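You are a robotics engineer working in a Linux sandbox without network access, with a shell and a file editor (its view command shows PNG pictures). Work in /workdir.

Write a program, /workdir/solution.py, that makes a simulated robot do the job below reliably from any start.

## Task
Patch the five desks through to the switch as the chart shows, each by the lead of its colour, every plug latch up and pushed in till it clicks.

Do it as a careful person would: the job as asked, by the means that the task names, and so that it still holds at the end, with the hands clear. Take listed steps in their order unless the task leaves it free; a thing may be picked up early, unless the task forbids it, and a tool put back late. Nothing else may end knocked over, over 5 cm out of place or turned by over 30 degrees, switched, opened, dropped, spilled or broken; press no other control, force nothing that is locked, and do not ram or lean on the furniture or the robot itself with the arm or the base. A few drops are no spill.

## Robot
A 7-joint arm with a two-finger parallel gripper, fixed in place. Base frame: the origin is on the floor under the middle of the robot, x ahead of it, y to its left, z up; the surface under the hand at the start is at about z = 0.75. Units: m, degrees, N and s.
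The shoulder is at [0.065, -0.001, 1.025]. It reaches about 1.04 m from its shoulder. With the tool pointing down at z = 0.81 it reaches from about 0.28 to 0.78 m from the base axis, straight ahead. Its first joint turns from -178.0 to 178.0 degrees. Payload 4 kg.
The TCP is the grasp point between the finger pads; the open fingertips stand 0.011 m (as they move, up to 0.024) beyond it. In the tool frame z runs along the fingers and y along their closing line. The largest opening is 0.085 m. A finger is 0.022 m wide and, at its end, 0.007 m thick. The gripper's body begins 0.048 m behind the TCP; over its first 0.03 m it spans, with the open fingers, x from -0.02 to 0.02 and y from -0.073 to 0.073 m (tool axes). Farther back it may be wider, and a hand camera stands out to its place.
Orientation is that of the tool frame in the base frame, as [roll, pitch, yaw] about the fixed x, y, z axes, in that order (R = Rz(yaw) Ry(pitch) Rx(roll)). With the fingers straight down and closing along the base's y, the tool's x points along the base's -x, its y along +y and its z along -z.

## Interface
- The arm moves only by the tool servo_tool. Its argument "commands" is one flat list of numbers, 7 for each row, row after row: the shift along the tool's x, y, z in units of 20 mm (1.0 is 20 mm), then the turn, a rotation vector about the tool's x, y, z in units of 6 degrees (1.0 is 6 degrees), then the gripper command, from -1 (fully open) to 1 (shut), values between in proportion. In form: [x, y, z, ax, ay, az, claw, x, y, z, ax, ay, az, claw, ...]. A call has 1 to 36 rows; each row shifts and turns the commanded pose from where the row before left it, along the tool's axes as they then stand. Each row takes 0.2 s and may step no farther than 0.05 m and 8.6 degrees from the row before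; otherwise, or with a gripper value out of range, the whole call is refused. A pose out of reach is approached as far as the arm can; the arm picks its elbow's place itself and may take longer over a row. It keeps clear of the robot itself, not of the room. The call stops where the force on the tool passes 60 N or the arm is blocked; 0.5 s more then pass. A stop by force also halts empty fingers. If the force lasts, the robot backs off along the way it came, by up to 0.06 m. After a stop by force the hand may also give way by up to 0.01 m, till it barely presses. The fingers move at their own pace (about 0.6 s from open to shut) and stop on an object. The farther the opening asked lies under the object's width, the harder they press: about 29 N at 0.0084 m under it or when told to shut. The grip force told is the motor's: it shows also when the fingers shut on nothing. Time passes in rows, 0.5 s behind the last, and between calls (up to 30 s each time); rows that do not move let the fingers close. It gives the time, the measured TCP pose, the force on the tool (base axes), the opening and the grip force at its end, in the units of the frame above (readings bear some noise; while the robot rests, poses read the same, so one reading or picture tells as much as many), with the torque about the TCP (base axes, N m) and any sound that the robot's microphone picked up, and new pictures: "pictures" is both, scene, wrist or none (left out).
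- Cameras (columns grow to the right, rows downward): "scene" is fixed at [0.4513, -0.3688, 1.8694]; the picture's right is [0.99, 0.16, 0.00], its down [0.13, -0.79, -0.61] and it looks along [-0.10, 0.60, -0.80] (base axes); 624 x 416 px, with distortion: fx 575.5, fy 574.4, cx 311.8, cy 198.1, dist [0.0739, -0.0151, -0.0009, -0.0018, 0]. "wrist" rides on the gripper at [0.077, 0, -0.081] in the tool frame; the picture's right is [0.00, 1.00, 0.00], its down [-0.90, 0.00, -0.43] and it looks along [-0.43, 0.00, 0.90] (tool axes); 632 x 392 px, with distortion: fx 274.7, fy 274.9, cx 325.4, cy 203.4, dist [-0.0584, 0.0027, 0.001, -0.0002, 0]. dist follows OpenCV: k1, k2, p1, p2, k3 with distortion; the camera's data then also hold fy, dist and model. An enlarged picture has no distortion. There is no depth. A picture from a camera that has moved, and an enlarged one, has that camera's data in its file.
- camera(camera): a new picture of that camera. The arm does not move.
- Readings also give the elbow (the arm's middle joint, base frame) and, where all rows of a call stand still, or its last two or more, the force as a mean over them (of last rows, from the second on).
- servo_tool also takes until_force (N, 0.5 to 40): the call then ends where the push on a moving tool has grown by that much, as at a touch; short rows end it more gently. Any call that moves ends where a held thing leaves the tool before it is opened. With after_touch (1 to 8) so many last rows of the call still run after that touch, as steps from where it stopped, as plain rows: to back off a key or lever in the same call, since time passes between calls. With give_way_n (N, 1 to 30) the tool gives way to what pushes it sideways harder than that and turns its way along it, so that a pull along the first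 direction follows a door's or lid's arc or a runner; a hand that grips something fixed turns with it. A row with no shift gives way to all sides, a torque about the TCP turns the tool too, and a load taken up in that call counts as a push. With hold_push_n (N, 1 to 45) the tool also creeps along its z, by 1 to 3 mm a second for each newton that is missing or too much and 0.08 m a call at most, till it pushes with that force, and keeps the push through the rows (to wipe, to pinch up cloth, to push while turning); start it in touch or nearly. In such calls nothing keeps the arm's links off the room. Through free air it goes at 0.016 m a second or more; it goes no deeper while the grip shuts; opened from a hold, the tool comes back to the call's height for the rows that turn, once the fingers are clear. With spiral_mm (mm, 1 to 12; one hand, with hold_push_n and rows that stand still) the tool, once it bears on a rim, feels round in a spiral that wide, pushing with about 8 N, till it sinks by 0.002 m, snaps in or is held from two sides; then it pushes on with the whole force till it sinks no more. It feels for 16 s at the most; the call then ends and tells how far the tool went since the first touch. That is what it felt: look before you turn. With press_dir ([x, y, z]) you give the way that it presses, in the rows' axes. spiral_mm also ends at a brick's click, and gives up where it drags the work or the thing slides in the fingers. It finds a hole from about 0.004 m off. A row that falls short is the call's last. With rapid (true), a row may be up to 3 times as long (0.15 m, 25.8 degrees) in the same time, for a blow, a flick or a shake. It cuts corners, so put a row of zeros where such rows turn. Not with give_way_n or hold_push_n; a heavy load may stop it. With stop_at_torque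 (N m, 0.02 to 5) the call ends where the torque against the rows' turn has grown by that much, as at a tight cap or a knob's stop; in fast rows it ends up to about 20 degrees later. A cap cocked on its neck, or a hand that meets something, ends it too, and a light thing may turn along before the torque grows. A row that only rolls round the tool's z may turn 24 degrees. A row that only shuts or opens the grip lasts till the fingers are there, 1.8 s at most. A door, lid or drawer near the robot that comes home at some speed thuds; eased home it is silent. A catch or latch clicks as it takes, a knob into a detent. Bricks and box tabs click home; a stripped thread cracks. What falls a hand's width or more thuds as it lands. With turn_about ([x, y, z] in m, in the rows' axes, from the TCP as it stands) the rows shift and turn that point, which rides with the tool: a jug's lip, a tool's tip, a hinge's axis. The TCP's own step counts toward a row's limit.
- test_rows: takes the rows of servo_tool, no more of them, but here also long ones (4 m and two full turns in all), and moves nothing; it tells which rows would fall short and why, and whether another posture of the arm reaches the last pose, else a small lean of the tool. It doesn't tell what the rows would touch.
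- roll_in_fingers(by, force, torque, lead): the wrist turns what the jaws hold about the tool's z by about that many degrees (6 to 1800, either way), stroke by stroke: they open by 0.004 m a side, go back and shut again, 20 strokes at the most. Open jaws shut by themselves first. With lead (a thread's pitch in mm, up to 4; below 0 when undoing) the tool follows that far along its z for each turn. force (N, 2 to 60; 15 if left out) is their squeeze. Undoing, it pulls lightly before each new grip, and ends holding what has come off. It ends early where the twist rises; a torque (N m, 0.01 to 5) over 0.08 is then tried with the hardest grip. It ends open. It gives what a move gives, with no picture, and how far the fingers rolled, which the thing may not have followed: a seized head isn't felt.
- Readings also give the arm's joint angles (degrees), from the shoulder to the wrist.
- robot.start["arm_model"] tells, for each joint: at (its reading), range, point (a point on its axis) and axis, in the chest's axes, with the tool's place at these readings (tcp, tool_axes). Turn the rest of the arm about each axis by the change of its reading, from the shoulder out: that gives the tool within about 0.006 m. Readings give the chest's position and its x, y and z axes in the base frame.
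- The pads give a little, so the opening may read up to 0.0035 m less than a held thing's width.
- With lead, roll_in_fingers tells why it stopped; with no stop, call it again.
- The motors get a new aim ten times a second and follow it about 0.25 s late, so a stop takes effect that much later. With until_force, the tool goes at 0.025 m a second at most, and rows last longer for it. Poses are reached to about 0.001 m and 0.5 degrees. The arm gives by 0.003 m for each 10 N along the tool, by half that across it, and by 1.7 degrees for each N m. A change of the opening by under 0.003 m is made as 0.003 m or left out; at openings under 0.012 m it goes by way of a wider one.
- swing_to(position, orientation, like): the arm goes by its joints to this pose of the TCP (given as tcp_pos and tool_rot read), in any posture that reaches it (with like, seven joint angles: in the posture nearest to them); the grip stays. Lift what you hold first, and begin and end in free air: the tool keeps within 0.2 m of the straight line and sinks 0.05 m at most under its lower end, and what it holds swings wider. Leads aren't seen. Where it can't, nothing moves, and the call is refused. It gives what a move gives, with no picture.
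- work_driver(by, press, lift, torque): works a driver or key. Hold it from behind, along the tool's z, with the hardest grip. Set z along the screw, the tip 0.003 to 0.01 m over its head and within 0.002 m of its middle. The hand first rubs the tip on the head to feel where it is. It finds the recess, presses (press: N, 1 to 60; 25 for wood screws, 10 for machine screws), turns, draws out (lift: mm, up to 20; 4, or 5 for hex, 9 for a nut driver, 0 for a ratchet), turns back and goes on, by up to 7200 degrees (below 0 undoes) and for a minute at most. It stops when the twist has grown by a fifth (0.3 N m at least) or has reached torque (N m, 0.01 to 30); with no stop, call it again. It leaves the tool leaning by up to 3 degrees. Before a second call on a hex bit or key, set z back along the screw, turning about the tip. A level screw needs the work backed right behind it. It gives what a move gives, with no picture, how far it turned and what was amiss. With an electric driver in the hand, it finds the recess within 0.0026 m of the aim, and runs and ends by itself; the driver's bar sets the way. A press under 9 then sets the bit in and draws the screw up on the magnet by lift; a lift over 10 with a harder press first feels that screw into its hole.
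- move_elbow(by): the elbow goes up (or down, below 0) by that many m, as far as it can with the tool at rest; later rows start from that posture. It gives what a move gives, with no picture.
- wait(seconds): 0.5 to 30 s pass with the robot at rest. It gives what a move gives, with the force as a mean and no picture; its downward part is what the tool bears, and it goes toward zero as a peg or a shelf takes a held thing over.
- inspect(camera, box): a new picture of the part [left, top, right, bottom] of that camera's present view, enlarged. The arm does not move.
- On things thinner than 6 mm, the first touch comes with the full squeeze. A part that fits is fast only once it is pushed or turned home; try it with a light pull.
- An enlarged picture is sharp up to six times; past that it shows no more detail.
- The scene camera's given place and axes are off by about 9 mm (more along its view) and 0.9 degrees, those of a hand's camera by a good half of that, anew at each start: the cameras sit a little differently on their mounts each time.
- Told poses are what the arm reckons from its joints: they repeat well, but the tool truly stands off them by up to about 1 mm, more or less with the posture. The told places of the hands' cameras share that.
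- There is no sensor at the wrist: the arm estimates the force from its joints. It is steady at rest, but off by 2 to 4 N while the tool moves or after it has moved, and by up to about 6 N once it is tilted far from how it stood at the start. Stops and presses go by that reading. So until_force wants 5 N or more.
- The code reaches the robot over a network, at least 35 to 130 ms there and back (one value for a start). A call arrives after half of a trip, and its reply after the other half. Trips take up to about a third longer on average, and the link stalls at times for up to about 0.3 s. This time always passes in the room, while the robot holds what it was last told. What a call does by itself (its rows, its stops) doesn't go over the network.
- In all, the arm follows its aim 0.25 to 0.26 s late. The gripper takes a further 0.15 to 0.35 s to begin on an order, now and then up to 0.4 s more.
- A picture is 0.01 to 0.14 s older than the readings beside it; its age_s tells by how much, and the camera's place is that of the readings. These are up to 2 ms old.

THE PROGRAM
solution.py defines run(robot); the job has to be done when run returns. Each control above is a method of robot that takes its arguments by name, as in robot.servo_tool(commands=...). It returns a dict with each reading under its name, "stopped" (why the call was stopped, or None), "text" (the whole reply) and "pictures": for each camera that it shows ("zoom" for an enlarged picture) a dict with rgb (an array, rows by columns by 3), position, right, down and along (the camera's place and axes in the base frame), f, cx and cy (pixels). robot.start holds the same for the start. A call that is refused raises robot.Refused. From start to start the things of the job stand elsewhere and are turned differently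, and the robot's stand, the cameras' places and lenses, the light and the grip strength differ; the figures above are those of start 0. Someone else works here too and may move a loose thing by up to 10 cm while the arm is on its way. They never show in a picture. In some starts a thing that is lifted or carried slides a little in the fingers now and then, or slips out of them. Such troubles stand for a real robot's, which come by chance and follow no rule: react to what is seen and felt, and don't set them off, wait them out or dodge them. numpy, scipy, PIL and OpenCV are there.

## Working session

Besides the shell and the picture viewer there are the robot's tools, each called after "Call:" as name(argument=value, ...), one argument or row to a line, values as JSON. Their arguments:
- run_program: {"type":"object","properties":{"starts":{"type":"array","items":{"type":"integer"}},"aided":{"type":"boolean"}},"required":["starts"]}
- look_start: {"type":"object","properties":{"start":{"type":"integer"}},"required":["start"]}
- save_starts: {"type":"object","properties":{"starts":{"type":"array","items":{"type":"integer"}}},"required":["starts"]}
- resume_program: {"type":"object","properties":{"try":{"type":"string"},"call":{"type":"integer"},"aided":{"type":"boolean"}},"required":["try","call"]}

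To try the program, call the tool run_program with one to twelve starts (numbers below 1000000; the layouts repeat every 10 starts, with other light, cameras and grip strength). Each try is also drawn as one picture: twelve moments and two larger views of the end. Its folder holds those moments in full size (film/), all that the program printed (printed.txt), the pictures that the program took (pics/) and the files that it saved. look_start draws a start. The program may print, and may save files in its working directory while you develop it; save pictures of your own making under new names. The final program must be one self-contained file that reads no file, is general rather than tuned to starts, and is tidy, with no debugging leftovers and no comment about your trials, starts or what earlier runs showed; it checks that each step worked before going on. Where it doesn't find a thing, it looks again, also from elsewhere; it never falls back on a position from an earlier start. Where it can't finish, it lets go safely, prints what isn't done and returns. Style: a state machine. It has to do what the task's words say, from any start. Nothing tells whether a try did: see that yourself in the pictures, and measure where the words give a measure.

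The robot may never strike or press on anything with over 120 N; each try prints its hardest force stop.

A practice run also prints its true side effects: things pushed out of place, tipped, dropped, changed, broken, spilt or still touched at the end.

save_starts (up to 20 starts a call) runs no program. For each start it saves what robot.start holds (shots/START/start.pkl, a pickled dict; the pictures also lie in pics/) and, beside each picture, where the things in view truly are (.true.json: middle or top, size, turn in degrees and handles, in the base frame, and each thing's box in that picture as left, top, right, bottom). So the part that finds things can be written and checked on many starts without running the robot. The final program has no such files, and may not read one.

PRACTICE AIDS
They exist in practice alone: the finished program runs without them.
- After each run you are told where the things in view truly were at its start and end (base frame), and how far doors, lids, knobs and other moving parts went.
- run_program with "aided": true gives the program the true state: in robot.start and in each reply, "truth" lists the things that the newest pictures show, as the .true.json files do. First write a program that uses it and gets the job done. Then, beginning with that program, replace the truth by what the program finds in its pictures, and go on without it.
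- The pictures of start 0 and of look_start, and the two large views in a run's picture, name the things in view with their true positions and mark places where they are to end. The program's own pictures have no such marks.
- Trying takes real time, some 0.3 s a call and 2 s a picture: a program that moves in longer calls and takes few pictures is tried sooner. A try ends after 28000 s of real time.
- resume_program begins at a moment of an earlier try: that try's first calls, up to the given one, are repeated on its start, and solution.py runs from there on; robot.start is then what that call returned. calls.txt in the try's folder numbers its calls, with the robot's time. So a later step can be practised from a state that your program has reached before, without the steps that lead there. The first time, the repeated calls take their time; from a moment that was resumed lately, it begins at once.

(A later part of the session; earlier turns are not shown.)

```bash
cd /workdir && cat src/h_job.py
```

```text
STANDOFF = 19 * MM
PLAY, UNLATCHED = 1.2 * MM, 2.5 * MM  # How far out a plug may seem when it is home, and when it surely isn't.
MAX_SURVEYS, MAX_ROUNDS, MAX_SHUNTS, MAX_HOISTS, MAX_PUSHES, MAX_FAULTS = 3, 50, 3, 4, 3, 8


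class Caught(Exception):
    """A cable holds the hand."""


class State(Enum):
    SURVEY = auto()
    CALIBRATE = auto()
    READ = auto()
    CHOOSE = auto()
    SHUNT = auto()
    PICK = auto()
    HOIST = auto()
    LAY_OUT = auto()
    INSPECT = auto()
    GRIP = auto()
    LIFT = auto()
    CARRY = auto()
    ALIGN = auto()
    ENTER = auto()
    PUSH = auto()
    RELEASE = auto()
    TUG = auto()
    TOW = auto()
    REGRIP = auto()
    SET_DOWN = auto()
    PUT_BACK = auto()
    LET_GO = auto()
    TURN_OVER = auto()
    CHECK = auto()
    RETIRE = auto()
    DONE = auto()


@dataclass(eq=False)
class Socket:
    """A jack that the chart wants filled."""
    lead: int
    box: Box
    index: int
    name: str
    filled: bool = False
    clicked: bool = False
    pushes: int = 0
    play: float = PLAY

    def seat(self):
        return Plug(self.lead, self.box.port(self.index, back=SEATED - NOSE[0]), self.box.axes)

    @property
    def lean(self):
        """How the hand has to lean to push a plug in here."""
        return lean_for(self.box.port(self.index, 50 * MM), self.box.heading)

    def vacate(self):
        self.filled, self.clicked, self.pushes, self.play = False, False, 0, PLAY


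class Job:
    """The state machine: each state is the method of its name, which returns the next state."""

    def __init__(self, robot):
        self.robot = robot
        self.arm = Arm(robot)
        self.eye = Eye(robot, self.arm)
        # The scene.  `over` has, for each lead, the leads that lie across it.
        self.bench = self.palette = self.plan = None
        self.boxes, self.views, self.sockets, self.loose, self.over = [], [], [], [], defaultdict(set)
        # What has been tried so far.
        self.surveys, self.rounds, self.searches, self.faults, self.misses = 0, 0, 0, 0, 0
        self.tries, self.shunts, self.hoists, self.laid_out = Counter(), Counter(), Counter(), set()
        self.snags, self.turnings, self.tows = [], defaultdict(list), defaultdict(list)
        # This round's lead, and how it is to be moved.
        self.pairs, self.ends, self.others, self.doubted = [], [], [], []
        self.move = self.hoisting = self.landing = None
        # This round's plug: as seen from afar and from near, how it lies, how it is held and where it goes.
        self.chosen = self.plug = None
        self.roll, self.dip, self.covered, self.pinned = 0.0, 0.0, False, False
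        self.grasps, self.grasp, self.held, self.askew = [], None, None, 0
        self.socket = self.jack = self.sight = None

    def run(self):
        state = State.SURVEY
        while state is not State.DONE:
            try:
                state = self.step(state)
            except Exception as trouble:
                state = self.recover(state, trouble)
        if not self.sockets:
            print("Not done: the boxes or the chart could not be made out.")
        for socket in self.sockets:
            if not socket.filled:
                print("Not done:", socket.name)

    def step(self, state):
        return getattr(self, state.name.lower())()

    def recover(self, state, trouble):
        """After a refused call or a picture that made no sense: lets go safely and starts afresh."""
        print(f"{state.name} was given up: {trouble!r}")
        self.faults += 1
        self.arm.aim_here()
        if state is State.RETIRE:
            return State.DONE
        if self.chosen:
            self.snags.append(self.chosen)
        if state in (State.LIFT, State.CARRY, State.ALIGN, State.TURN_OVER):
            return State.SET_DOWN
        return State.LET_GO

    # Finding the boxes and reading the chart.

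    def survey(self):
        """Sweeps the table for the two boxes; each further sweep looks from elsewhere."""
        self.surveys += 1
        if self.surveys > MAX_SURVEYS:
            return State.RETIRE
        self.arm.open_to(OPEN)
        if self.arm.joints[5] > 0 or self.surveys > 1:
            self.arm.reset_posture()
        self.boxes, self.views = [], []
        start = bearing(self.arm.pos - SHOULDER)
        reach, lean, distance = ((0.6, 15, 0.38), (0.7, 25, 0.42), (0.5, 5, 0.4))[self.surveys - 1]
        for azimuth in sorted(range(-35 - 10 * self.surveys, 96 + 10 * self.surveys, 30), key=lambda a: abs(a - start)):
            self.eye.face(SHOULDER * [1, 1, 0] + level_axes(azimuth) @ [reach, 0, TABLE_Z + BOX_HEIGHT],
                          azimuth, lean, distance)
            for box in find_boxes(self.eye.shoot()):
                if all(np.linalg.norm(box.foot - other.foot) > 0.1 for other in self.boxes):
                    self.boxes.append(box)
            if len(self.boxes) == 2:
                self.boxes.sort(key=lambda box: -bearing(box.foot))
                return State.CALIBRATE
        return State.SURVEY

    def calibrate(self):
        for k, turn, lean, distance, slant in [(0, 0, 25, 0.27, 15), (0, 80, 0, 0.28, 12), (0, -65, 5, 0.30, 12),
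                                               (1, -90, 0, 0.28, 12), (1, 0, 30, 0.27, 15), (1, 60, 5, 0.30, 12)]:
            box = self.boxes[k]
            self.eye.face(box.foot + UP * 45 * MM, box.heading + turn + 5 * (self.surveys - 1), lean, distance, slant)
            view = self.eye.shoot(box.marks(), 20)
            self.views.append((view, bright_quads(view)))
            self.eye.mount, self.boxes, counts, miss = calibrate(self.views, self.boxes, self.eye.mount)
        self.say("calibrated", counts, miss)
        return State.READ if min(counts) >= 2 * PORTS and miss < 0.6 else State.SURVEY

    def read(self):
        """Reads the labels and the chart, from one place after another, till they agree."""
        bench = self.bench = Bench(self.boxes)
        views = [view for view, _ in self.views]
        self.stand_back()
        white = bench.survey_table(self.eye.shoot())
        ahead, left, _ = bench.axes.T
        for side, lean, distance in ((0, 40, 0.42), (0.03, 50, 0.42), (-0.06, 45, 0.4), (0, 35, 0.48)):
            for box in self.boxes:
                box.names = read_labels(views, box)
            middle = bench.spot(0.17, side, 0.14)
            self.eye.face(middle, bench.heading, lean, distance)
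            rows = read_chart(self.eye.shoot(rectangle(middle, left * 0.2, ahead * 0.06 + UP * 0.12)),
                              white, self.boxes)
            self.say("chart", bench.depth, [(a, round(b), c) for a, b, c in rows])
            self.sockets = self.sockets_for(rows)
            if self.sockets:
                self.palette = Palette(white, [hue for _, hue, _ in rows])
                return State.CHOOSE
            for box in self.boxes:
                self.eye.face(box.port(2.5, BOX_HEIGHT, LABEL_BACK), box.heading, lean - 30, 0.28)
                views.append(self.eye.shoot(box.marks(), 20))
        return State.SURVEY

    def sockets_for(self, rows):
        """The jacks that the chart's rows name; none unless each row joins one box to the other."""
        names = [name for desk, _, port in rows for name in (desk, port)]
        if len(rows) != LEADS or None in names or len(set(names)) < len(names):
            return []
        for boxes in (self.boxes, self.boxes[::-1]):
            if all(box.names.count(name) == 1 for box, name in zip(boxes * LEADS, names)):
                return [Socket(lead, box, box.names.index(name), f"{colour_name(hue)} lead in {name}")
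                        for lead, (desk, hue, port) in enumerate(rows) for box, name in zip(boxes, (desk, port))]
        return []

    # Choosing a plug.

    def withdraw(self, to, heading, lean):
        """Moves the empty hand away from its work, feeling for a cable that has caught on a finger."""
        guard = {"until_force": 11} if len(self.seated()) > 1 else {}
        for _ in range(3):
            arrived = self.arm.travel(to, heading, lean, **guard)
            if not self.arm.stopped:
                return arrived
            self.unhook()
        raise Caught

    def unhook(self):
        """Opens wide and passes over the jacks: there the cable's own pull draws it off the finger."""
        arm, bench = self.arm, self.bench
        side = np.clip(bench.aside(arm.aim), -0.1, 0.1)
        self.say("unhook", (arm.aim - bench.middle) @ bench.axes / MM, arm.force @ bench.axes)
        arm.line(bench.spot(-0.06, side, 0.11), until_force=20)
        if arm.pos[2] > bench.table + 0.08:
            arm.open_to(FULL_GAP)
            arm.line(bench.spot(0.02, side, 0.11), until_force=20)
            arm.line(bench.above(arm.aim, 0.28), until_force=11)
            arm.open_to(OPEN)

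    def stand_back(self, side=0.0):
        """Takes the hand high above the table, from where the camera sees all of it."""
        arm, bench = self.arm, self.bench
        pose = within_reach(bench.spot(-0.165, side, 0.35), bench.heading, -6), bench.heading, -6
        if arm.aim[2] < bench.table + 0.125:
            self.withdraw(bench.above(arm.aim, 0.13), arm.heading, arm.lean)
        if not self.withdraw(*pose) or abs(arm.joints[2]) > 120 or arm.joints[5] > 0:
            arm.reset_posture()
            arm.travel(*pose)
        if abs(arm.joints[2]) > 70:
            arm.raise_elbow()

    def seated(self):
        return [socket.seat() for socket in self.sockets if socket.filled]

    def anchor(self, lead):
        """The lead's plug that is in its jack already, or None."""
        return next((plug for plug in self.seated() if plug.lead == lead), None)

    def overview(self, leads):
        """Maps the table and finds the loose plugs of these leads.  Where a cable runs out of sight,
        it looks from that side, too."""
        def picture(left):
            return self.eye.shoot(rectangle(bench.spot(-0.15, left), bench.axes[:, 1] * 0.14, bench.axes[:, 0] * 0.16))

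        def find_plugs():
            self.plan = Plan(views, self.palette, bench, self.seated(),
                             bench.spot(-0.15, side), bench.axes, (0.24, 0.62), MM)
            return {lead: self.plan.loose_plugs(lead) for lead in leads}

        bench, side = self.bench, (0, 0.15, -0.15)[self.searches % 3]
        self.stand_back(side)
        views = [picture(side + 0.12), picture(side - 0.12), self.eye.shoot()]
        loose = find_plugs()
        lost = [bench.aside(plug.cable[-1]) for plugs in loose.values() for plug in plugs
                if len(plug.cable) * LINK < 0.58 * CABLE_LENGTH]
        for flank in {np.sign(left) for left in lost if abs(left) > 0.36}:
            self.stand_back(flank * 0.24)
            views.insert(2, picture(flank * 0.47))
        return find_plugs() if len(views) > 3 else loose

    def failures(self, plug):
        """How often the plug has been tried in vain where it lies now.  Out of reach counts as once."""
        out_of_reach = not can_reach(plug.pos, plug.heading) or self.bench.to_edge(plug.pos) < 0
        tries = sum(old.lead == plug.lead and np.linalg.norm(old.pos - plug.pos) < 15 * MM for old in self.snags)
        return 2 * tries + 1 if out_of_reach else tries

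    def snag(self, state):
        self.snags.append(self.chosen)
        return state

    def sidings(self, lead, plugs):
        """Where the lead may wait: first where it lies, then where it can be drawn to."""
        poor = sum(6 * bool(hemmed_in(self.plan, plug.pos, plug.heading) or self.failures(plug)) for plug in plugs)
        sidings = [Siding(outline_of(plugs), poor)]
        if len(plugs) == 2 and self.shunts[lead] < MAX_SHUNTS:
            burden = set.union(*map(self.plan.on_top, plugs)) - {HIDDEN}
            for siding in plan_sidings(self.plan, plugs, [plug for plug in self.loose if plug.lead != lead]):
                siding.cost += 5 * len(burden) + 1.5 * self.shunts[lead]
                sidings.append(siding)
        return sidings

    def schedule(self, loose):
        """The order in which the leads get least in each other's way, and for each lead the places
        where it may wait, the best first."""
        def arrange(order):
            own, chosen = {}, {}
            for k, lead in enumerate(order):
                exposed = np.linalg.norm([exposures[first, lead] for first in order[:k]], axis=0).sum(-1) if k else 0
                own[lead] = (efforts[lead] + exposed + 8 * k * bool(self.anchor(lead) or lead in self.laid_out)
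                             - 12 * k * (self.tries[lead] // 6))
                chosen[lead] = own[lead].argmin()
            costs = dict(own)
            for k, lead in 2 * list(enumerate(order)):
                costs[lead] = (own[lead] + sum(jostles[first, lead][chosen[first]] for first in order[:k])
                               + sum(jostles[lead, later][:, chosen[later]] for later in order[k + 1:]))
                chosen[lead] = costs[lead].argmin()
            return (sum(own[lead][chosen[lead]] for lead in order)
                    + sum(jostles[first, later][chosen[first], chosen[later]]
                          for first, later in combinations(order, 2))), costs

        sidings = {lead: self.sidings(lead, plugs) for lead, plugs in loose.items()}
        efforts = {lead: np.array([siding.cost for siding in sidings[lead]], float) for lead in loose}
        exposures, jostles = {}, {}
        for first, later in permutations(loose, 2):
            seats = [socket.seat() for socket in self.sockets if socket.lead == first]
            weight = 1 + any(brink(self.bench, plug) is not None for plug in loose[later])
            woven = any(later in self.over[lead] for lead in self.over[later])
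            spots = np.array([siding.outline[:2] for siding in sidings[later]])
            exposures[first, later] = weight * exposure(self.bench, seats, spots, woven)
            jostles[first, later] = jostling(sidings[first], sidings[later], later in self.over[first])
        nearest_first = sorted(loose, key=lambda lead: min(self.bench.room(plug.pos) for plug in loose[lead]))
        _, costs = min(map(arrange, permutations(nearest_first)), key=lambda arrangement: arrangement[0])
        self.say("order", tuple(costs), [round(float(np.min(c)), 1) for c in costs.values()], [round(float(c[0]), 1) for c in costs.values()], list(self.over.items()))
        return {lead: [sidings[lead][k] for k in np.argsort(cost)] for lead, cost in costs.items()}

    def choose(self):
        self.rounds += 1
        empty = [socket for socket in self.sockets if not socket.filled]
        if not empty or self.rounds > MAX_ROUNDS:
            return State.CHECK
        loose = self.overview({socket.lead for socket in empty})
        self.searches = 0 if all(loose.values()) else self.searches + 1
        loose = {lead: plugs for lead, plugs in loose.items() if plugs}
        if not loose:
            return State.CHOOSE
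< truncated lines 315-561 >
...ur", *[np.round((p - bench.middle) @ bench.axes[:, :2] / MM).astype(int).tolist() for p in points])
        self.lead_through([(point, arm.heading + turn * (k + 1) / len(points)) for k, point in enumerate(points)])
        for rise in (40 * MM, -20 * MM, None):
            if self.lead_through([goal], 18):
                break
            self.say("held back", (arm.aim - bench.middle) @ bench.axes / MM, arm.force @ bench.axes)
            if rise is None or arm.gap < BOOT[2]:
                return State.PUT_BACK
            # Cables that bind on each other come free when they are slackened and drawn on another line.
            back = bench.above(arm.aim - unit((pos - arm.aim) * [1, 1, 0]) * 0.05 - bench.axes[:, 0] * 0.03,
                               HOVER + rise)
            self.lead_through([(back, arm.heading)])
        if self.askew:
            return State.TURN_OVER
        if arm.line(pos, axes, step=0.015, rest=2):
            self.say("carried", arm.force @ socket.box.axes, arm.gap)
            return State.ALIGN
        return self.snag(State.SET_DOWN)

    # Plugging it in.

    def align(self):
        """Measures the plug in the fingers and the jack in one picture."""
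        arm, box = self.arm, self.socket.box
        guess = self.in_hand()
        frame = rectangle(self.jack, box.axes[:, 1] * 13 * MM, UP * 15 * MM)
        view = self.eye.shoot(np.vstack([guess.hull(4 * MM), frame]))
        leads = self.palette.classify(view)
        for rough in (fit_plug(view, leads, guess, 2 * IN_FINGERS, reach=6 * MM), guess):
            nose = nose_tip(view, rough)
            if nose is not None:
                break
        plug = fit_plug(view, leads, guess, IN_FINGERS, nose=nose, start=rough)
        jack = locate_jack(view, box, self.socket.index)
        self.say("align", plug, (plug.pos - guess.pos) @ guess.axes / MM, nose is not None, jack is not None and (jack - self.jack) @ box.axes / MM, 0.0)
        if plug.score < 0.25 or not self.holds_plug():
            return State.SET_DOWN
        pitch = Rotation.from_matrix(tool_axes(0) @ arm.axes.T @ plug.axes).as_rotvec(degrees=True)[1]
        self.held = arm.axes.T @ (plug.pos - arm.pos), tool_axes(0, pitch).T
        self.sight = arm.axes.T @ unit(plug.at(NOSE[0]) - view.pos)
        if jack is not None:
            self.jack = jack
        if (abs(pitch - self.socket.lean) > 17
                or not hand_is_clear(self.plan, *self.pose_at(SEATED - 4 * MM), arm.gap, 0)):
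            return State.SET_DOWN
        return State.ENTER

    def enter(self):
        """Brings the nose into the jack's mouth."""
        arm, ahead = self.arm, self.socket.box.axes[:, 0]
        arm.heard = ""
        arm.line(*self.pose_at(-5 * MM), step=6 * MM)
        arm.touch(ahead * (SEATED + 8 * MM), 8)
        met = self.depth()
        self.say("met", met)
        if self.holds_plug() and met < 3 * MM:
            self.misses += 1
            if self.misses == 1 and -10 * MM < met < -1.2 * MM:
                # The picture gave the nose's line of sight; the touch tells how far along it the nose is.
                self.held = self.held[0] - self.sight * met / (arm.axes @ self.sight @ ahead), self.held[1]
                arm.line(arm.aim - ahead * 5 * MM, rest=0)
                return State.ENTER
            arm.press(ahead, 15, 10, spiral_mm=3)
            self.say("spiral", self.depth())
            if self.depth() > 3 * MM:
                self.square_up()
        if self.holds_plug() and self.depth() > 2.5 * MM:
            return State.PUSH
        arm.line(*self.pose_at(-STANDOFF), step=8 * MM, rest=2)
        return State.ALIGN if self.misses < 4 and self.holds_plug() else State.SET_DOWN

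    def square_up(self):
        """Feeling for the mouth leaves the plug askew: turns it square about its nose."""
        depth = self.depth()
        self.jack = self.in_hand().at(NOSE[0]) - self.socket.box.axes[:, 0] * depth
        self.arm.line(*self.pose_at(depth - 0.5 * MM))

    def push(self):
        """Presses harder and harder till the latch clicks, then once more to the stop."""
        arm, socket = self.arm, self.socket
        ahead = socket.box.axes[:, 0]
        for force in (17, 24, 31, 38, 45)[:5 if socket.pushes and not socket.clicked else 4]:
            arm.press(ahead, force, 9)
            self.say("pressed", force, self.depth(), arm.force @ socket.box.axes, arm.heard)
            if "snap" in arm.heard:
                arm.press(ahead, force, 5)
                break
        arm.relax(ahead)
        self.say("home", self.depth(), arm.force @ socket.box.axes)
        socket.pushes += 1
        return State.RELEASE if socket.clicked or "snap" in arm.heard or socket.pushes < MAX_PUSHES else State.TUG

    def tug(self):
        """A plug that gives no click either comes out again, or its latch holds after all."""
        if self.arm.line(*self.pose_at(-STANDOFF), step=4 * MM, until_force=20):
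            self.socket.vacate()
            return State.SET_DOWN
        self.socket.clicked, self.socket.play = True, math.inf
        return State.PUSH if self.holds_plug() else State.RELEASE

    def release(self):
        arm, socket = self.arm, self.socket
        arm.open_to(OPEN)
        arm.line(arm.aim - socket.box.axes[:, 0] * 3 * MM + UP * 5 * MM, rest=0)
        socket.clicked |= "snap" in arm.heard
        self.withdraw(self.bench.above(arm.aim, HOVER), socket.box.heading, socket.lean)
        if self.judge(socket):
            return State.REGRIP
        if socket.filled:
            self.snags.clear()
        return State.CHOOSE

    def judge(self, socket):
        """Looks at the jack, up to three times, and notes whether it is done.  True if its plug
        wants another push."""
        seat = socket.seat()
        for side, turn in ((0, 0), (25 * MM, 15), (-25 * MM, -15)):
            self.withdraw(*self.overlook(seat.at(0, side), socket.box.heading + turn))
            view = self.eye.shoot(seat.hull(12 * MM))
            leads = self.palette.classify(view)
            paint_hull(leads, view.project(block(seat.pos, seat.axes, [NOSE[0] - SEATED, -0.03, 8 * MM],
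                                                 [0.06, 0.03, 0.03])), BARE)
            # Behind the boot's front half the table shows, and the lead's other plug may lie there.
            paint_hull(leads, view.project(block(seat.pos, seat.axes, [-0.07, -0.03, 0], [-4 * MM, 0.03, 0])), LEADS)
            plug = fit_plug(view, leads, seat, IN_JACK, reach=5 * MM)
            self.say("seat", plug, (plug.pos - seat.pos) @ seat.axes / MM, 0.0 if latch_roll(view, leads, plug) is None else 0.002)
            if plug.score > 0.26:
                break
        else:
            socket.vacate()
            return False
        self.socket, self.plug = socket, plug
        short = (seat.pos - plug.pos) @ seat.axes[:, 0]
        socket.clicked &= short < max(UNLATCHED, socket.play)
        if socket.clicked:
            socket.filled = short < socket.play
            socket.play = max(PLAY, short + 0.8 * MM) if socket.filled else UNLATCHED
        else:
            socket.filled = short < 0.8 * MM and socket.pushes > 1 and latch_roll(view, leads, plug) is not None
        return not socket.filled

    def regrip(self):
        """Takes hold of a plug that sits in its jack, but not home."""
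        arm, socket, plug = self.arm, self.socket, self.plug
        pos = plug.at(-5 * MM, 0, -4 * MM) - tool_axes(socket.box.heading, socket.lean)[:, 2] * TIP
        arm.heard = ""
        arm.travel(self.bench.above(pos, HOVER), socket.box.heading, socket.lean)
        if arm.line(pos, step=10 * MM, until_force=8):
            arm.open_to(0)
        if self.holds_plug():
            self.held = arm.axes.T @ (plug.pos - arm.pos), tool_axes(0, socket.lean).T
            self.jack = socket.box.port(socket.index)
            return State.PUSH
        socket.pushes += 1
        if socket.pushes <= MAX_PUSHES:
            return State.RELEASE
        arm.open_to(OPEN)
        return State.CHOOSE

    # Getting at plugs that lie badly.

    def hover_over(self, grasp):
        self.arm.rise_to(self.bench.table + HOVER)
        self.arm.travel(self.bench.above(grasp.pos, HOVER), grasp.heading, grasp.lean)

    def pinch(self, grasp, spot):
        """Looks for the cable that was seen at this spot from afar, and grips it.  True if the
        fingers hold it, and it alone."""
        self.hover_over(grasp)
        view, (ahead, left, _), across = self.eye.shoot(), level_axes(grasp.heading).T, np.arange(-25, 25, 0.5) * MM
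        shift = self.plan.parallax(spot)
        line = grid(self.bench.above(spot + shift, CABLE_WIDTH / 2), left, across, ahead, np.zeros(1))
        leads = self.palette.classify(view)
        own = leads == self.plug.lead
        seen, foreign = (across[view.sample(line, np.float32(mask))[0] > 0.5] for mask in (own, (leads >= 0) & ~own))
        if not len(seen):
            return False
        middle = seen[np.abs(seen - min(seen, key=abs)) < 1.2 * CABLE_WIDTH].mean()
        shift += left * middle
        height = self.come_down(replace(grasp, pos=grasp.pos + shift))
        if abs(height) < 5.5 * MM:
            # With another cable between the fingers, they shut above that one.
            stacked = (np.abs(foreign - middle) < grasp.gap / 2).sum() > 3
            self.arm.line(self.arm.aim + UP * (0.6 * MM + stacked * max(0, 4 * MM - height)), rest=0)
            self.arm.open_to(0)
        self.say("touched", height, "shut", self.arm.gap, shift @ left)
        return 0.55 < self.arm.gap / CABLE_WIDTH < 1.5

    def tow(self):
        """Draws a plug that the fingers can't get at into the open by its cable."""
        arm, earlier = self.arm, self.tows[self.plug.lead]
        vain = [spot for pos, spot in earlier if np.linalg.norm(pos - self.plug.pos) < 25 * MM]
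        if len(vain) % 2:
            self.plug.cable = other_way_round(self.plug.cable)
        tow = plan_tow(self.plan, self.plug, self.others, vain)
        self.say("tow", tow and ((tow[0].pos - self.bench.middle) @ self.bench.axes / MM, ("PULL", "SWING")[len(tow[2]) - 2], (tow[2][-1][0] - self.bench.middle) @ self.bench.axes / MM, round(tow[2][-1][1] - tow[0].heading)))
        if tow is None:
            return self.snag(State.CHOOSE)
        grasp, spot, path = tow
        earlier.append((self.plug.pos, spot))
        if self.pinch(grasp, spot):
            for to, heading in path:
                if not arm.travel(to, heading, step=10 * MM, spin=6, until_force=9):
                    break
            if hand_is_clear(self.plan, self.bench.above(arm.aim, TIP), arm.aim_axes, grasp.gap):
                arm.touch(self.bench.above(arm.aim, TIP - 5 * MM) - arm.aim)
        arm.open_to(grasp.gap)
        return self.snag(State.CHOOSE)

    def free_place(self, heading, fronts, roll=0.0):
        """A clear bit of table near the hand and a heading near this one, to lay the held plug down with
        that roll.  `fronts` are the millimetres that it may lie in front of the boxes."""
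        bench, near, anchor = self.bench, self.arm.aim, self.anchor(self.plug.lead)
        image = np.where(self.plan.leads == self.plug.lead, 0, clutter(self.plan, self.others))
        places = (bench.spot(0, bench.aside(near), BOOT[2])
                  + patch(-np.array(fronts), range(-126, 127, 14)) @ bench.axes.T)
        edge = brink(bench, self.chosen)

        def cost(pos, turned):
            if anchor:
                risk = 20 * (np.linalg.norm(pos - anchor.pos) > 0.8 * CABLE_LENGTH)
            else:
                # A lead that hangs over the edge mustn't be paid out any farther.
                risk = edge is not None and max(0, np.linalg.norm(self.chosen.pos - edge) + 0.05
                                                - np.linalg.norm(pos - edge)) / (5 * MM)
            wrist = -WRIST * rolled_axes(turned, 0, roll)[:, 2]
            strain = max(0, wrist @ bench.axes[:, 0] - 0.1, wrist[:2] @ unit((pos - SHOULDER)[:2]) - 0.13,
                         0.3 - np.linalg.norm(pos + wrist - SHOULDER))
            return (crowding(self.plan, image, pos, turned) + np.linalg.norm((pos - near)[:2]) / 0.08
                    + abs(turned - heading) / 50 + risk + strain / (5 * MM))

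        return min(product(places, heading + np.arange(-80, 81, 20)), key=lambda place: cost(*place))

    def lay_down(self, pos, heading, roll=0.0):
        arm, height = self.arm, HOVER - 10 * MM
        arm.rise_to(self.bench.table + height)
        arm.travel(self.bench.above(pos, height), heading, arm.lean, step=0.02, spin=6, until_force=12)
        if arm.stopped:
            roll = 0
        axes = rolled_axes(arm.heading, arm.lean, roll)
        arm.line(arm.aim + (arm.aim_axes - axes) @ self.held[0], axes, until_force=15)
        arm.touch(-UP * (arm.aim[2] - self.bench.table))

    def set_down(self):
        """Lays the held plug on a free bit of table."""
        if self.arm.gap > 3 * MM:
            self.lay_down(*self.free_place(self.arm.heading, range(90, 190, 14)))
        return State.LET_GO

    def put_back(self):
        """Takes a plug whose cable is caught back to where it lay."""
        if self.arm.gap > 3 * MM:
            self.lay_down(self.grasp.pos, self.grasp.heading)
        return self.snag(State.LET_GO)

    def let_go(self):
        if self.faults <= MAX_FAULTS + 1:
            self.arm.open_to(OPEN)
        if self.faults > MAX_FAULTS:
            return State.RETIRE
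        return State.CHOOSE if self.sockets else State.SURVEY

    def turn_over(self):
        """Lays the held plug down on an edge, so that it tips toward latch up.  Upside down, it is
        rolled against the last time."""
        arm, rolls = self.arm, self.turnings[self.plug.lead]
        rolls.append(-math.copysign(60, rolls[-1] if rolls and self.askew == 180 else self.askew))
        self.say("turn", self.askew, rolls)
        self.lay_down(*self.free_place(arm.heading, (130, 145, 160), rolls[-1]), rolls[-1])
        arm.open_to(OPEN + 6 * MM)
        arm.line(arm.aim - arm.aim_axes[:, 2] * 30 * MM, step=6 * MM, until_force=11)
        arm.line(self.bench.above(arm.aim, HOVER), until_force=11)
        return State.CHOOSE if len(rolls) % 4 else self.snag(State.CHOOSE)

    # Finishing.

    def check(self):
        """A last look at every plug, as later work may have loosened one."""
        self.stand_back()
        for socket in sorted(self.sockets, key=lambda s: bearing(s.seat().pos)):
            if socket.filled and self.judge(socket) and self.rounds <= MAX_ROUNDS:
                return State.REGRIP
        done = all(socket.filled for socket in self.sockets)
        return State.RETIRE if done or self.rounds > MAX_ROUNDS else State.CHOOSE

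    def retire(self):
        if self.sockets:
            self.stand_back()
        return State.DONE

    def say(self, *what):
        pass


def run(robot):
    Job(robot).run()
```

```bash
cd /workdir && sed -n 315,562p src/h_job.py
```

```text
        self.loose, self.doubted = [plug for plugs in loose.values() for plug in plugs], []
        for lead, plugs in loose.items():
            # A crossing that was seen once counts for as long as the two leads touch.
            self.over[lead] = (self.over[lead].union(*map(self.plan.on_top, plugs))
                               & self.plan.touching(lead) & set(loose))
        order = self.schedule(loose)
        moves = [(lead, sidings[0]) for lead, sidings in order.items() if sidings[0].path and lead not in self.laid_out]
        if moves:
            self.move = min(moves, key=lambda move: (len(self.over[move[0]]), move[1].cost))
            return State.SHUNT
        # A lead that is woven into a half-patched one gets one end plugged in before it can be hauled away.
        first = next(iter(order))
        woven = self.over[first] if self.anchor(first) else ()
        lead = next((lead for lead in order if lead in woven and not self.anchor(lead) and self.tries[lead] < 4), first)
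        self.tries[lead] += 1
        self.move = next(((lead, siding) for siding in order[lead] if siding.path), None)
        plugs, sockets = loose[lead], sorted((s for s in empty if s.lead == lead), key=lambda s: -bearing(s.box.foot))
        # The left plug of a pair goes to the left box, so that the lead isn't crossed.
        if len(plugs) == 2:
            self.pairs = list(zip(max(permutations(plugs), key=lambda pair: winding(*pair)), sockets))
        else:
            self.pairs = list(product(plugs, sockets))
        return State.PICK

    def shunt(self):
        """Sets the shut fingers down inside a lead's bend, and draws it to where the patched leads
        won't come to lie on its plugs."""
        arm, (lead, siding) = self.arm, self.move
        self.shunts[lead] += 1
        self.say("shunt", lead, (siding.path[0].pos - self.bench.middle) @ self.bench.axes / MM, (siding.path[-1].pos - self.bench.middle) @ self.bench.axes / MM, round(siding.path[-1].heading - siding.path[0].heading), round(siding.path[-1].lean), ((siding.outline[:2] - self.bench.middle) @ self.bench.axes[:, :2] / MM).ravel())
        shift = self.plan.parallax(siding.path[0].pos)
        self.hover_over(siding.path[0])
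        height = self.come_down(replace(siding.path[0], pos=siding.path[0].pos + shift))
        self.say("touched", height)
        if abs(height) < 2.5 * MM:
            path = siding.path + siding.path[-2:-1]
            arm.follow([(hook.pos + shift + UP * (height + 0.7 * MM), hook.axes) for hook in path], until_force=9)
        arm.line(arm.aim + UP * 40 * MM, step=10 * MM, until_force=11)
        arm.open_to(OPEN)
        return State.CHOOSE

    def pick(self):
        """Of the lead's plugs, the one that gives least trouble.  Else the one on the side of the
        boxes, as its cable needn't cross the other."""
        self.plug, self.socket = min(self.pairs, key=lambda pair: (
            self.failures(pair[0]), not pair[0].score, pair[0] in self.doubted, -self.bench.to_edge(pair[0].pos)))
        plug, lead = self.plug, self.plug.lead
        self.chosen, self.others = plug, [other for other in self.loose if other is not plug]
        self.ends = [plug, *(other for other in self.others if other.lead == lead)]
        self.pinned = bool(self.over[lead] or self.plan.on_top(plug, 0.1))
        bend = find_bend(self.ends)
        # A bend that is dragged far pushes the other plug under the patched leads or off the table.
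        dragged = bend and lead not in self.laid_out and drag_of(bend[0], self.socket.seat().pos) > 60 * MM
        overturned = all(end in self.doubted for end in self.ends)
        if (bend and self.hoists[lead] < MAX_HOISTS
                and (dragged or overturned or self.failures(plug) and not self.over[lead])):
            self.hoisting = plan_hoist(self.plan, self.ends, [other for other in self.others if other.lead != lead],
                                       [socket.seat().pos for _, socket in self.pairs], overturned)
            self.say("hoist", round(drag_of(bend[0], self.socket.seat().pos) / MM), bool(self.hoisting) and (round(self.hoisting[0].lean), round(INFO[0], 1), np.round((INFO[1] - self.bench.middle) @ self.bench.axes[:, :2] / MM).astype(int).tolist(), round(INFO[2] - self.bench.heading)))
            if self.hoisting:
                return State.HOIST
        if self.failures(plug) % 2:
            return State.SHUNT if self.move else State.TOW
        return State.INSPECT

    def hoist(self):
        """Lifts a free lead off the table by its bend."""
        arm, (grasp, spot, path, self.landing) = self.arm, self.hoisting
        self.hoists[self.plug.lead] += 1
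        if self.pinch(grasp, spot):
            for stop in path:
                arm.travel(*stop, step=0.02, spin=6, until_force=9)
                if arm.stopped:
                    arm.line(self.bench.above(grasp.pos, HOVER), grasp.axes)
                    arm.touch(-UP * HOVER)
                    break
            else:
                return State.LAY_OUT
        arm.open_to(grasp.gap)
        return State.CHOOSE

    def sway(self):
        """How far behind the fingers the hoisted lead's plugs come down.  A bend that was taken with
        a leaning hand keeps that slant in the fingers."""
        arm, (ahead, left, _), back = self.arm, level_axes(self.arm.heading).T, np.arange(-130, 160, 2) * MM
        arm.line(arm.aim, rest=12)
        view = self.eye.shoot()
        level = grid(arm.aim - UP * CABLE_LENGTH / 2, -ahead, back, left, np.arange(-40, 41, 2) * MM)
        seen = view.sample(level, np.float32(self.palette.classify(view) == self.plug.lead)).max(0) > 0.5
        beyond = back[~ndimage.maximum_filter1d(seen, 11)]
        hangs = min(beyond, default=back[-1]) - 60 * MM if seen[:5].any() else 0.0
        return 1.3 * hangs + 0.8 * SWAY_PER_DEGREE * self.hoisting[0].lean

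    def lay_out(self):
        """Lays the hoisted lead where each plug can be taken to its jack alone."""
        arm = self.arm
        for stop in ((within_reach(arm.aim), arm.heading), next(self.landing.path(self.bench))):
            arm.travel(*stop, step=0.02, spin=6)
        if arm.gap > CABLE_WIDTH / 3:
            sway = self.sway()
            self.say("sway", sway)
            *stops, last = self.landing.path(self.bench, sway)
            for stop in stops:
                arm.travel(*stop, step=0.02, spin=6)
            arm.travel(*last, step=0.02, spin=6, until_force=9)
            self.laid_out.add(self.plug.lead)
        arm.open_to(OPEN)
        return State.CHOOSE

    def overlook(self, point, heading):
        """The stance that has the camera above the point and a little behind it."""
        lean = lean_for(self.bench.above(point + level_axes(heading)[:, 0] * 45 * MM, HOVER + 15 * MM), heading)
        return self.eye.stance(point, heading, lean,
                               (self.bench.table + 0.196 - point[2]) / math.cos(math.radians(10 + lean)), 10)

    def inspect(self):
        """A close look, and the choice of a grasp."""
        plug = self.plug
        self.arm.travel(*self.overlook(plug.pos, plug.heading))
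        view = self.eye.shoot(rectangle(plug.at(-15 * MM), plug.axes[:, 0] * 50 * MM, plug.axes[:, 1] * 50 * MM))
        near = Plan([view], self.palette, self.bench, self.seated(), plug.pos, plug.axes, (80 * MM, 60 * MM), 0.5 * MM)
        doubt, likeness = (10 * MM, 0.9) if plug.score else (25 * MM, 0.7)
        found = [p for p in near.search(plug.lead)
                 if np.linalg.norm(p.pos - plug.pos) < doubt and p.axes[:, 0] @ plug.axes[:, 0] > likeness]
        if not found:
            return self.snag(State.CHOOSE if plug.score else State.PICK)
        leads = self.palette.classify(view)
        flat = fit_plug(view, leads, found[0], ON_TABLE)
        self.plug, self.dip = refit_propped(view, leads, flat)
        self.plug.cable = plug.cable
        self.covered = is_covered(near, self.plug)
        self.roll = latch_roll(view, leads, flat)
        if self.roll is None:
            self.roll = latch_side(view, leads, flat) * (10 if self.covered else 120)
        # The fingers square a plug that is a little askew.  Across its corners they jam, and try again rolled farther.
        off = self.roll if abs(self.roll) < 48 else self.roll - math.copysign(90, self.roll)
        tilt = 0 if self.covered or abs(self.roll) > 90 else max(abs(off) - 12, 0)
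        lean = np.clip(self.socket.lean - self.dip, 0, 28)
        grasps = (plan_grasp(near, self.plug, self.others, lean, math.copysign(tilt + more, off)) for more in (0, 20))
        self.grasps = list(takewhile(bool, grasps))
        self.say("dip", self.dip) if self.dip else None
        self.say("near", self.plug, "notch", self.roll * MM, "covered", self.covered, self.grasps[0] if self.grasps else None)
        if not self.grasps or self.plug.score < 0.3:
            return self.snag(State.PICK)
        if off != self.roll and len(self.pairs) > 1 and plug not in self.doubted:
            self.doubted.append(plug)
            return State.PICK
        return State.GRIP

    # Picking it up.

    def come_down(self, grasp):
        """Lowers the open fingers till they touch.  Returns how far that is above the table."""
        arm = self.arm
        arm.open_to(grasp.gap)
        if (arm.line(self.bench.above(grasp.landing, HOVER), grasp.axes, rest=0)
                and arm.line(grasp.landing + UP * 40 * MM, step=20 * MM)):
            arm.touch(-UP * 52 * MM, 7)
        return arm.pos[2] - grasp.pos[2]

    def grip(self):
        self.grasp = self.grasps.pop(0)
        arm, plug, grasp = self.arm, self.plug, self.grasp
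        height = self.come_down(grasp)
        self.say("touched", height)
        if abs(height) > 6.5 * MM:
            return self.snag(State.CHOOSE)
        arm.line(grasp.pos + UP * (height + 0.8 * MM), step=6 * MM, until_force=10)
        if abs(grasp.roll) > 15:
            # The lower finger rises as it shuts: let it bear on the table.
            arm.line(arm.aim - UP * (0.8 + abs(grasp.roll) / 25) * MM)
        arm.open_to(0)
        if arm.gap > 2 * BOOT[1] + 2 * MM and height < 3 * MM and abs(grasp.roll) <= 15:
            # A cable lies beside the boot: grip above it.
            arm.open_to(grasp.gap)
            arm.line(arm.aim + UP * 4.7 * MM)
            arm.open_to(0)
        self.say("shut", arm.gap, (arm.pos - grasp.pos) @ plug.axes)
        on_its_side = abs(arm.gap - 2 * BOOT[2]) < 0.8 * MM
        if abs(arm.gap - 2 * BOOT[1]) > 1.2 * MM and not on_its_side:
            jammed = arm.gap > 2 * BOOT[1]
            arm.open_to(grasp.gap)
            return State.GRIP if jammed and self.grasps else self.snag(State.CHOOSE)
        middle = self.bench.above(plug.pos, BOOT[2] + (5 * abs(arm.axes[2, 1]) + 0.4 * abs(self.dip)) * MM)
        self.held = arm.axes.T @ (middle - arm.pos) * [1, 0, 1], tool_axes(0, grasp.lean + self.dip).T
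        if self.covered or grasp.run_up:
            back = arm.aim - plug.axes[:, 0] * 45 * MM + UP * 6 * MM
            if hand_is_clear(self.plan, back, arm.aim_axes, arm.gap):
                arm.line(back, step=10 * MM, rest=0)
        self.askew = min((90, -90) if on_its_side else (0, 180),
                         key=lambda askew: abs(wrap(grasp.roll + askew - self.roll)))
        return State.LIFT

    def lead_through(self, stops, force=12):
        """Carries the plug through points and headings.  False if its cable holds it back."""
        for to, heading in stops:
            self.arm.travel(to, heading, self.socket.lean, step=0.02, spin=6, until_force=force)
            if self.arm.stopped:
                return False
        return True

    def lift(self):
        if (not self.lead_through([(self.bench.above(self.arm.aim, HOVER), self.arm.heading)], 16)
                or self.arm.gap < BOOT[2]):
            return State.PUT_BACK
        # A half-patched lead has no twist where it lies as it will in the end: its plug is turned there.
        return State.TURN_OVER if self.askew and not self.anchor(self.plug.lead) else State.CARRY

    def in_hand(self):
        return Plug(self.plug.lead, self.arm.pos + self.arm.axes @ self.held[0], self.arm.axes @ self.held[1])

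    def holds_plug(self):
        return abs(self.arm.gap - 2 * BOOT[1]) < 3 * MM

    def pose_at(self, depth):
        """The tool's pose that has the held plug square to the jack, its tip that deep in it."""
        box = self.socket.box
        axes = box.axes @ self.held[1].T
        return self.jack + box.axes[:, 0] * (depth - NOSE[0]) - axes @ self.held[0], axes

    def depth(self):
        return (self.in_hand().at(NOSE[0]) - self.jack) @ self.socket.box.axes[:, 0]

    def arch_from(self, anchor):
        """Points and headings that lift a half-patched lead off the table and lay it down from above."""
        arm, box = self.arm, self.socket.box
        ahead, left, _ = box.axes.T
        span = (self.jack - anchor) @ left
        side, lifted = np.sign(span), self.bench.above(arm.aim, 0.25) - anchor
        last = anchor + left * (span + side * 0.07) - ahead * 0.09 + UP * 0.09
        turn = arm.turn_to(last, box.heading + side * 45)
        return [(anchor + lifted * min(1, 0.85 * CABLE_LENGTH / np.linalg.norm(lifted)), arm.heading),
                (anchor + left * side * 0.1 - ahead * 0.15 + UP * 0.38, arm.heading + turn / 2),
                (last, arm.heading + turn)]

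    def carry(self):
        arm, socket, bench = self.arm, self.socket, self.bench
        self.jack, self.misses = socket.box.port(socket.index), 0
        pos, axes = self.pose_at(-STANDOFF)
        anchor = self.anchor(socket.lead)
        self.say("pinned", self.pinned and bool(anchor))
        if anchor and not self.pinned and not self.lead_through(self.arch_from(anchor.at(TAIL))):
            # The cable runs under another after all: go on low.
            arm.line(bench.above(arm.aim, max(HOVER, arm.aim[2] - bench.table - 0.15)))
        goal = bench.above(pos, HOVER), socket.box.heading
        points, turn = round_about(bench, self.ends, pos), arm.turn_to(*goal)
        self.say("detour", *[np.round((p - bench.middle) @ bench.axes[:, :2] / MM).astype(int).tolist() for p in points])
        self.lead_through([(point, arm.heading + turn * (k + 1) / len(points)) for k, point in enumerate(points)])
```

```bash
cd /workdir && ls runs | tail -8 && cat dev/x11.py && cat build.sh && grep -c spiral runs/0[23]*/notes.txt 2>/dev/null | grep -v ':0' | tail -30
```

```text
034_start6532
034_start7312
034_start7643
034_start8411
034_start8754
034_start9865
035_start5421
036_start5421

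def run(robot):
    r = Spy(robot); r.start = dict(robot.start, pictures=robot.camera(camera="wrist")["pictures"])
    j = Dev(r); j.states = open('states.pkl', 'wb')
    j.eye.mount = np.array([-0.001601928098211137, 0.0008989442268804776, -0.0038967696230008376, 0.0010597357349788475, 0.0020314136003856025, 0.0046377703004368475]); j.boxes = [Box(np.array(f), h) for f, h in [([0.40994320252008565, 0.598524267183306, 0.7498430275085889], 45.03115852754095), ([0.6220586698506976, 0.38632887775560304, 0.7498430275085889], 45.04444596510036)]]
    j.bench = Bench(j.boxes, 0.318); j.palette = Palette(np.array([129.623291015625, 126.73779296875, 109.6494140625]), [48.184252518771956, 218.4447665835926, 1.9948790501770495, 139.0711892379221, 25.570143337283593])
    pickle.dump((j.eye.mount, [(b.foot, b.heading) for b in j.boxes], j.palette.white, j.palette.hues, j.bench.depth), open('cal.pkl', 'wb'))
    j.sockets = [Socket(3, j.boxes[0], 3, 'green', True), Socket(2, j.boxes[0], 2, 'red')]; j.socket = j.sockets[1]
    j.plan = type('P', (), dict(bench=j.bench, seated=j.seated()))
    j.plug = j.socket.seat(); j.arm.claw = 1.0; j.jack = j.boxes[0].port(2)
    p = j.bench.spot(-0.1, 0, BOOT[2]); g = grasp_at(j.bench, p - j.bench.axes[:, 0] * 2 * MM, j.bench.heading, OPEN, j.socket.lean)
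    j.held = g.axes.T @ (p - g.pos), tool_axes(0, g.lean).T
    state = State.ALIGN
    while state in (State.ALIGN, State.ENTER, State.PUSH): state = j.step(state)
#!/bin/bash
# usage: build.sh [extra dev files]
cd /workdir
python3 - "$@" <<'P'
import sys,glob
parts=[open(f).read().strip('\n') for f in sorted(glob.glob('src/*.py'))+sys.argv[1:]]
open('solution.py','w').write('\n\n\n'.join(parts)+'\n')
compile(open('solution.py').read(),'solution.py','exec')
P
runs/029_start183/notes.txt:2
runs/029_start184/notes.txt:3
runs/029_start185/notes.txt:4
runs/029_start186/notes.txt:2
runs/029_start187/notes.txt:3
runs/029_start188/notes.txt:3
runs/029_start189/notes.txt:3
runs/029_start192/notes.txt:5
runs/029_start195/notes.txt:2
runs/032_start185/notes.txt:2
runs/032_start202/notes.txt:3
runs/032_start205/notes.txt:2
runs/032_start207/notes.txt:1
runs/032_start208/notes.txt:1
runs/032_start212/notes.txt:3
runs/032_start252/notes.txt:1
runs/033_start260/notes.txt:2
runs/033_start261/notes.txt:3
runs/033_start262/notes.txt:4
runs/033_start263/notes.txt:4
runs/033_start264/notes.txt:2
runs/033_start265/notes.txt:5
runs/033_start266/notes.txt:5
runs/033_start267/notes.txt:3
runs/033_start268/notes.txt:5
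runs/033_start269/notes.txt:1
runs/033_start272/notes.txt:2
runs/033_start282/notes.txt:5
runs/035_start5421/notes.txt:1
runs/036_start5421/notes.txt:4
```

```bash
cd /workdir && grep -h -B1 -A3 spiral runs/033_start26[2-6]/notes.txt | cut -c1-130 | head -90; cut -c1-170 runs/036_start5421/notes.txt | head -50
```

```text
   [245] STOP stopped in row 10: it sank and bears again, or is held from two sides; the commanded pose is now the measured 
    [245] spiral 0.0063
    [247] pressed 17 0.0082 [-17.2   1.3   7. ] 
    [248] pressed 24 0.0133 [-23.2   0.9   8.9] snap
    [250] home 0.0135 [-7.7 -0.1  4.1]
--
   [304] STOP stopped in row 10: it sank and bears again, or is held from two sides; the commanded pose is now the measured 
    [304] spiral 0.0123
    [306] pressed 17 0.0124 [-15.3   0.7   7.4] snap
    [308] home 0.0125 [-4.3 -0.1  3.6]
    [313] seat P0(0.5701,0.3441,0.7798 y44.5 p0.0 r-0.0 s0.51) [-0.3979  0.5087 -0.0048] 0.0020
--
    [365] met 0.0007
    [366] spiral 0.0094
    [368] pressed 17 0.0133 [-18.2  -4.1  -5.6] snap
    [370] home 0.0133 [-5.6 -1.5 -8.7]
    [375] seat P1(0.3583,0.5567,0.7798 y44.9 p-0.0 r-0.0 s0.52) [-0.2669  0.5441 -0.005 ] 0.0020
--
   [423] STOP stopped in row 10: it sank and bears again, or is held from two sides; the commanded pose is now the measured 
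    [423] spiral 0.0084
    [425] pressed 17 0.0125 [-17.4  -4.3   7.3] snap
    [427] home 0.0126 [-6.3 -2.1  3.9]
    [432] seat P0(0.3312,0.5834,0.7798 y44.3 p-0.0 r-0.0 s0.50) [-0.7801  0.5924 -0.0053] 0.0020
--
   [96] STOP stopped in row 10: it sank and bears again, or is held from two sides; the commanded pose is now the measured 
    [96] spiral 0.0067
    [98] pressed 17 0.0119 [-12.7  -1.2   2. ] snap
    [100] home 0.0130 [-7.9 -1.1  2.6]
    [105] seat P4(0.3585,0.4846,0.7797 y45.0 p0.0 r-0.0 s0.52) [-0.3305  0.3838 -0.0051] 0.0020
--
   [247] STOP stopped in row 10: it sank and bears again, or is held from two sides; the commanded pose is now the measured 
    [247] spiral 0.0126
    [249] pressed 17 0.0135 [-18.5   2.3   7.9] snap
    [251] home 0.0134 [-7.1  0.8  3.1]
    [256] seat P2(0.5167,0.3261,0.7797 y45.2 p0.0 r0.0 s0.52) [-0.22    0.1485 -0.0053] 0.0020
--
   [428] STOP stopped in row 10: it sank and bears again, or is held from two sides; the commanded pose is now the measured 
    [428] spiral 0.0097
    [430] pressed 17 0.0143 [-16.9  -3.3   7.6] snap
    [432] home 0.0144 [-8.9 -1.5  3.7]
    [437] seat P1(0.2510,0.5920,0.7797 y45.7 p-0.0 r-0.0 s0.53) [ 0.1081  0.3422 -0.0047] 0.0020
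--
   [459] STOP stopped in row 10: it sank and bears again, or is held from two sides; the commanded pose is now the measured 
    [459] spiral 0.0085
    [461] pressed 17 0.0139 [-17.6   1.5   8.7] snap
    [463] home 0.0140 [-7.2  2.9  3.7]
    [468] seat P1(0.4360,0.4069,0.7797 y45.5 p-0.0 r-0.0 s0.53) [ 0.2203  0.2989 -0.0051] 0.0020
--
   [259] STOP stopped in row 10: it sank and bears again, or is held from two sides; the commanded pose is now the measured 
    [259] spiral 0.0082
    [261] pressed 17 0.0137 [-14.1   1.8   6.3] snap
    [263] home 0.0138 [-6.4  1.5  1.9]
    [268] seat P0(0.5693,0.3446,0.7800 y45.1 p-0.0 r0.0 s0.53) [ 0.1953 -0.2185 -0.0066] 0.0020
--
   [454] STOP stopped in row 10: it sank and bears again, or is held from two sides; the commanded pose is now the measured 
    [454] spiral 0.0077
    [456] pressed 17 0.0083 [-17.   -0.5   7.7] 
    [457] pressed 24 0.0138 [-24.1  -2.1   9.6] snap
    [459] home 0.0138 [-7.8 -1.1  3.2]
--
   [107] STOP stopped in row 10: it sank and bears again, or is held from two sides; the commanded pose is now the measured 
    [107] spiral 0.0077
    [109] pressed 17 0.0130 [-17.   -1.4   6.9] snap
    [111] home 0.0130 [-6.2 -0.4  2.7]
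    [116] seat P1(0.6522,0.0293,0.7801 y-0.6 p-0.0 r-0.0 s0.47) [ 5.2  0.2 -0. ] 0.0020
--
   [138] STOP stopped in row 10: it sank and bears again, or is held from two sides; the commanded pose is now the measured 
    [138] spiral 0.0106
    [140] pressed 17 0.0130 [-16.6  -5.7   7.4] snap
    [142] home 0.0130 [-8.1 -2.9  2.4]
    [147] seat P1(0.6462,0.2917,0.7801 y-0.6 p-0.0 r-0.1 s0.51) [-0.3656  0.722  -0.0036] 0.0020
--
   [230] STOP stopped in row 10: it sank and bears again, or is held from two sides; the commanded pose is now the measured 
    [230] spiral 0.0071
    [232] pressed 17 0.0085 [-15.3  -2.4   5.8] 
    [233] pressed 24 0.0135 [-24.9  -0.1   7.7] snap
    [235] home 0.0135 [-10.3  -0.3   3.3]
--
   [318] STOP stopped in row 10: it sank and bears again, or is held from two sides; the commanded pose is now the measured 
    [318] spiral 0.0110
    [320] pressed 17 0.0129 [-16.6  -3.2   5.7] snap
    [322] home 0.0129 [-5.8 -1.7  2.9]
    [327] seat P0(0.6463,-0.0083,0.7801 y-0.2 p0.0 r-0.0 s0.51) [-0.4953  0.5511 -0.0053] 0.0020
--
   [490] STOP stopped in row 10: it sank and bears again, or is held from two sides; the commanded pose is now the measured 
    [490] spiral 0.0079
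    [492] pressed 17 0.0135 [-13.7  -0.1   3.7] snap
    [494] home 0.0135 [-8.1 -0.2  2.5]
    [499] seat P3(0.6463,-0.0467,0.7801 y0.0 p-0.0 r-0.0 s0.52) [-0.2461  0.1774 -0.0051] 0.0020
--
    [1] align P2(0.3617,0.5765,0.7787 y45.3 p-0.5 r-0.3 s0.59) [-0.4 -0.5 -3.1] True [-0.   0.1 -0.3] 0.0000
        truth-est [0.9 0.1 0.2] yaw -0.3 tilt 91 q [  45   65  -47   61 -132  -68  -43]
    [3] met 0.0003
    [4] spiral -0.0010
    [5] ENTER -> ALIGN
    [6] align P2(0.3694,0.5698,0.7829 y45.7 p3.7 r0.3 s0.69) [-0.   0.4 -1.2] True False 0.0000
        truth-est [0.1 0.4 1.3] yaw 0.5 tilt 86 q [  44   66  -48   58 -133  -71  -40]
    [8] met -0.0007
    [9] spiral -0.0007
    [10] ENTER -> ALIGN
    [11] align P2(0.3707,0.5701,0.7831 y44.9 p0.8 r0.2 s0.65) [ 0.2863 -0.5067  0.8766] True False 0.0000
        truth-est [-0.2  0.4 -0. ] yaw 0.1 tilt 89 q [  43   64  -48   63 -131  -66  -44]
    [13] met -0.0005
    [14] spiral -0.0003
    [15] ENTER -> ALIGN
    [16] align P2(0.3712,0.5695,0.7807 y45.1 p0.0 r0.1 s0.61) [ 0.0851  0.259  -0.5054] True False 0.0000
        truth-est [-0.2  1.1  0.3] yaw -0.1 tilt 90 q [  42   64  -48   65 -130  -65  -45]
    [18] met -0.0002
    [19] spiral 0.0017
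    [20] ENTER -> SET_DOWN
```

```bash
cd /workdir && ls runs/036_start5421 && sed -n 1,12p runs/036_start5421/calls.txt | cut -c1-700; grep -n "GIVE" src/a_head.py; cat dev/hook.py | head -60
```

```text
cal.pkl
calls.txt
film
film.png
log00.pkl
notes.txt
pics
printed.txt
solution.py
states.pkl
1 1.4 s servo_tool
2 17.5 s swing_to
3 19.1 s servo_tool
4 19.1 s inspect
5 21.4 s servo_tool
6 21.5 s inspect
7 24.8 s servo_tool
8 24.9 s inspect
9 29.0 s servo_tool
10 29.1 s inspect
11 32.5 s servo_tool
12 32.6 s inspect
49:WRIST, GIVE = 0.31, 0.3 * MM


# ---------------------------------------------------------------- development only
import pickle, time
_notes = None
def note(*w):
    global _notes
    if _notes is None: _notes = open('notes.txt', 'w')
    print(*w, file=_notes, flush=True)
class Spy:
    def __init__(s, robot):
        s._r = robot; s.start = robot.start; s.Refused = robot.Refused; s.n = 0; s.truth = robot.start.get('truth'); s.last = robot.start; s.tag=''; s.part = 0; s.log = open('log00.pkl', 'wb')
    def __getattr__(s, name):
        def call(**k):
            rep = getattr(s._r, name)(**k); s.n += 1
            if 'tcp_pos' in rep: s.last = rep
            if rep.get('pictures') and 'truth' in rep: s.truth = rep['truth']
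            if s.log.tell() > 25e6: s.part += 1; s.log = open(f'log{s.part:02d}.pkl', 'wb')
            pickle.dump((s.n, name, k, s.tag, {a: b for a, b in rep.items() if a != 'text'}), s.log); s.log.flush()
            if rep['stopped'] and 'as much as was asked' not in rep['stopped']: note(f'   [{s.n}] STOP', rep['stopped'][:110])
            if rep.get('heard') and rep['heard'] != 'snap': note(f'   [{s.n}] heard', rep['heard'], rep.get('contact_force'))
            if any(a.startswith('out of reach') for a in rep): note(f'   [{s.n}] SHORT', [str(b)[:90] for a, b in rep.items() if a.startswith('out of reach')])
            return rep
        return call
```

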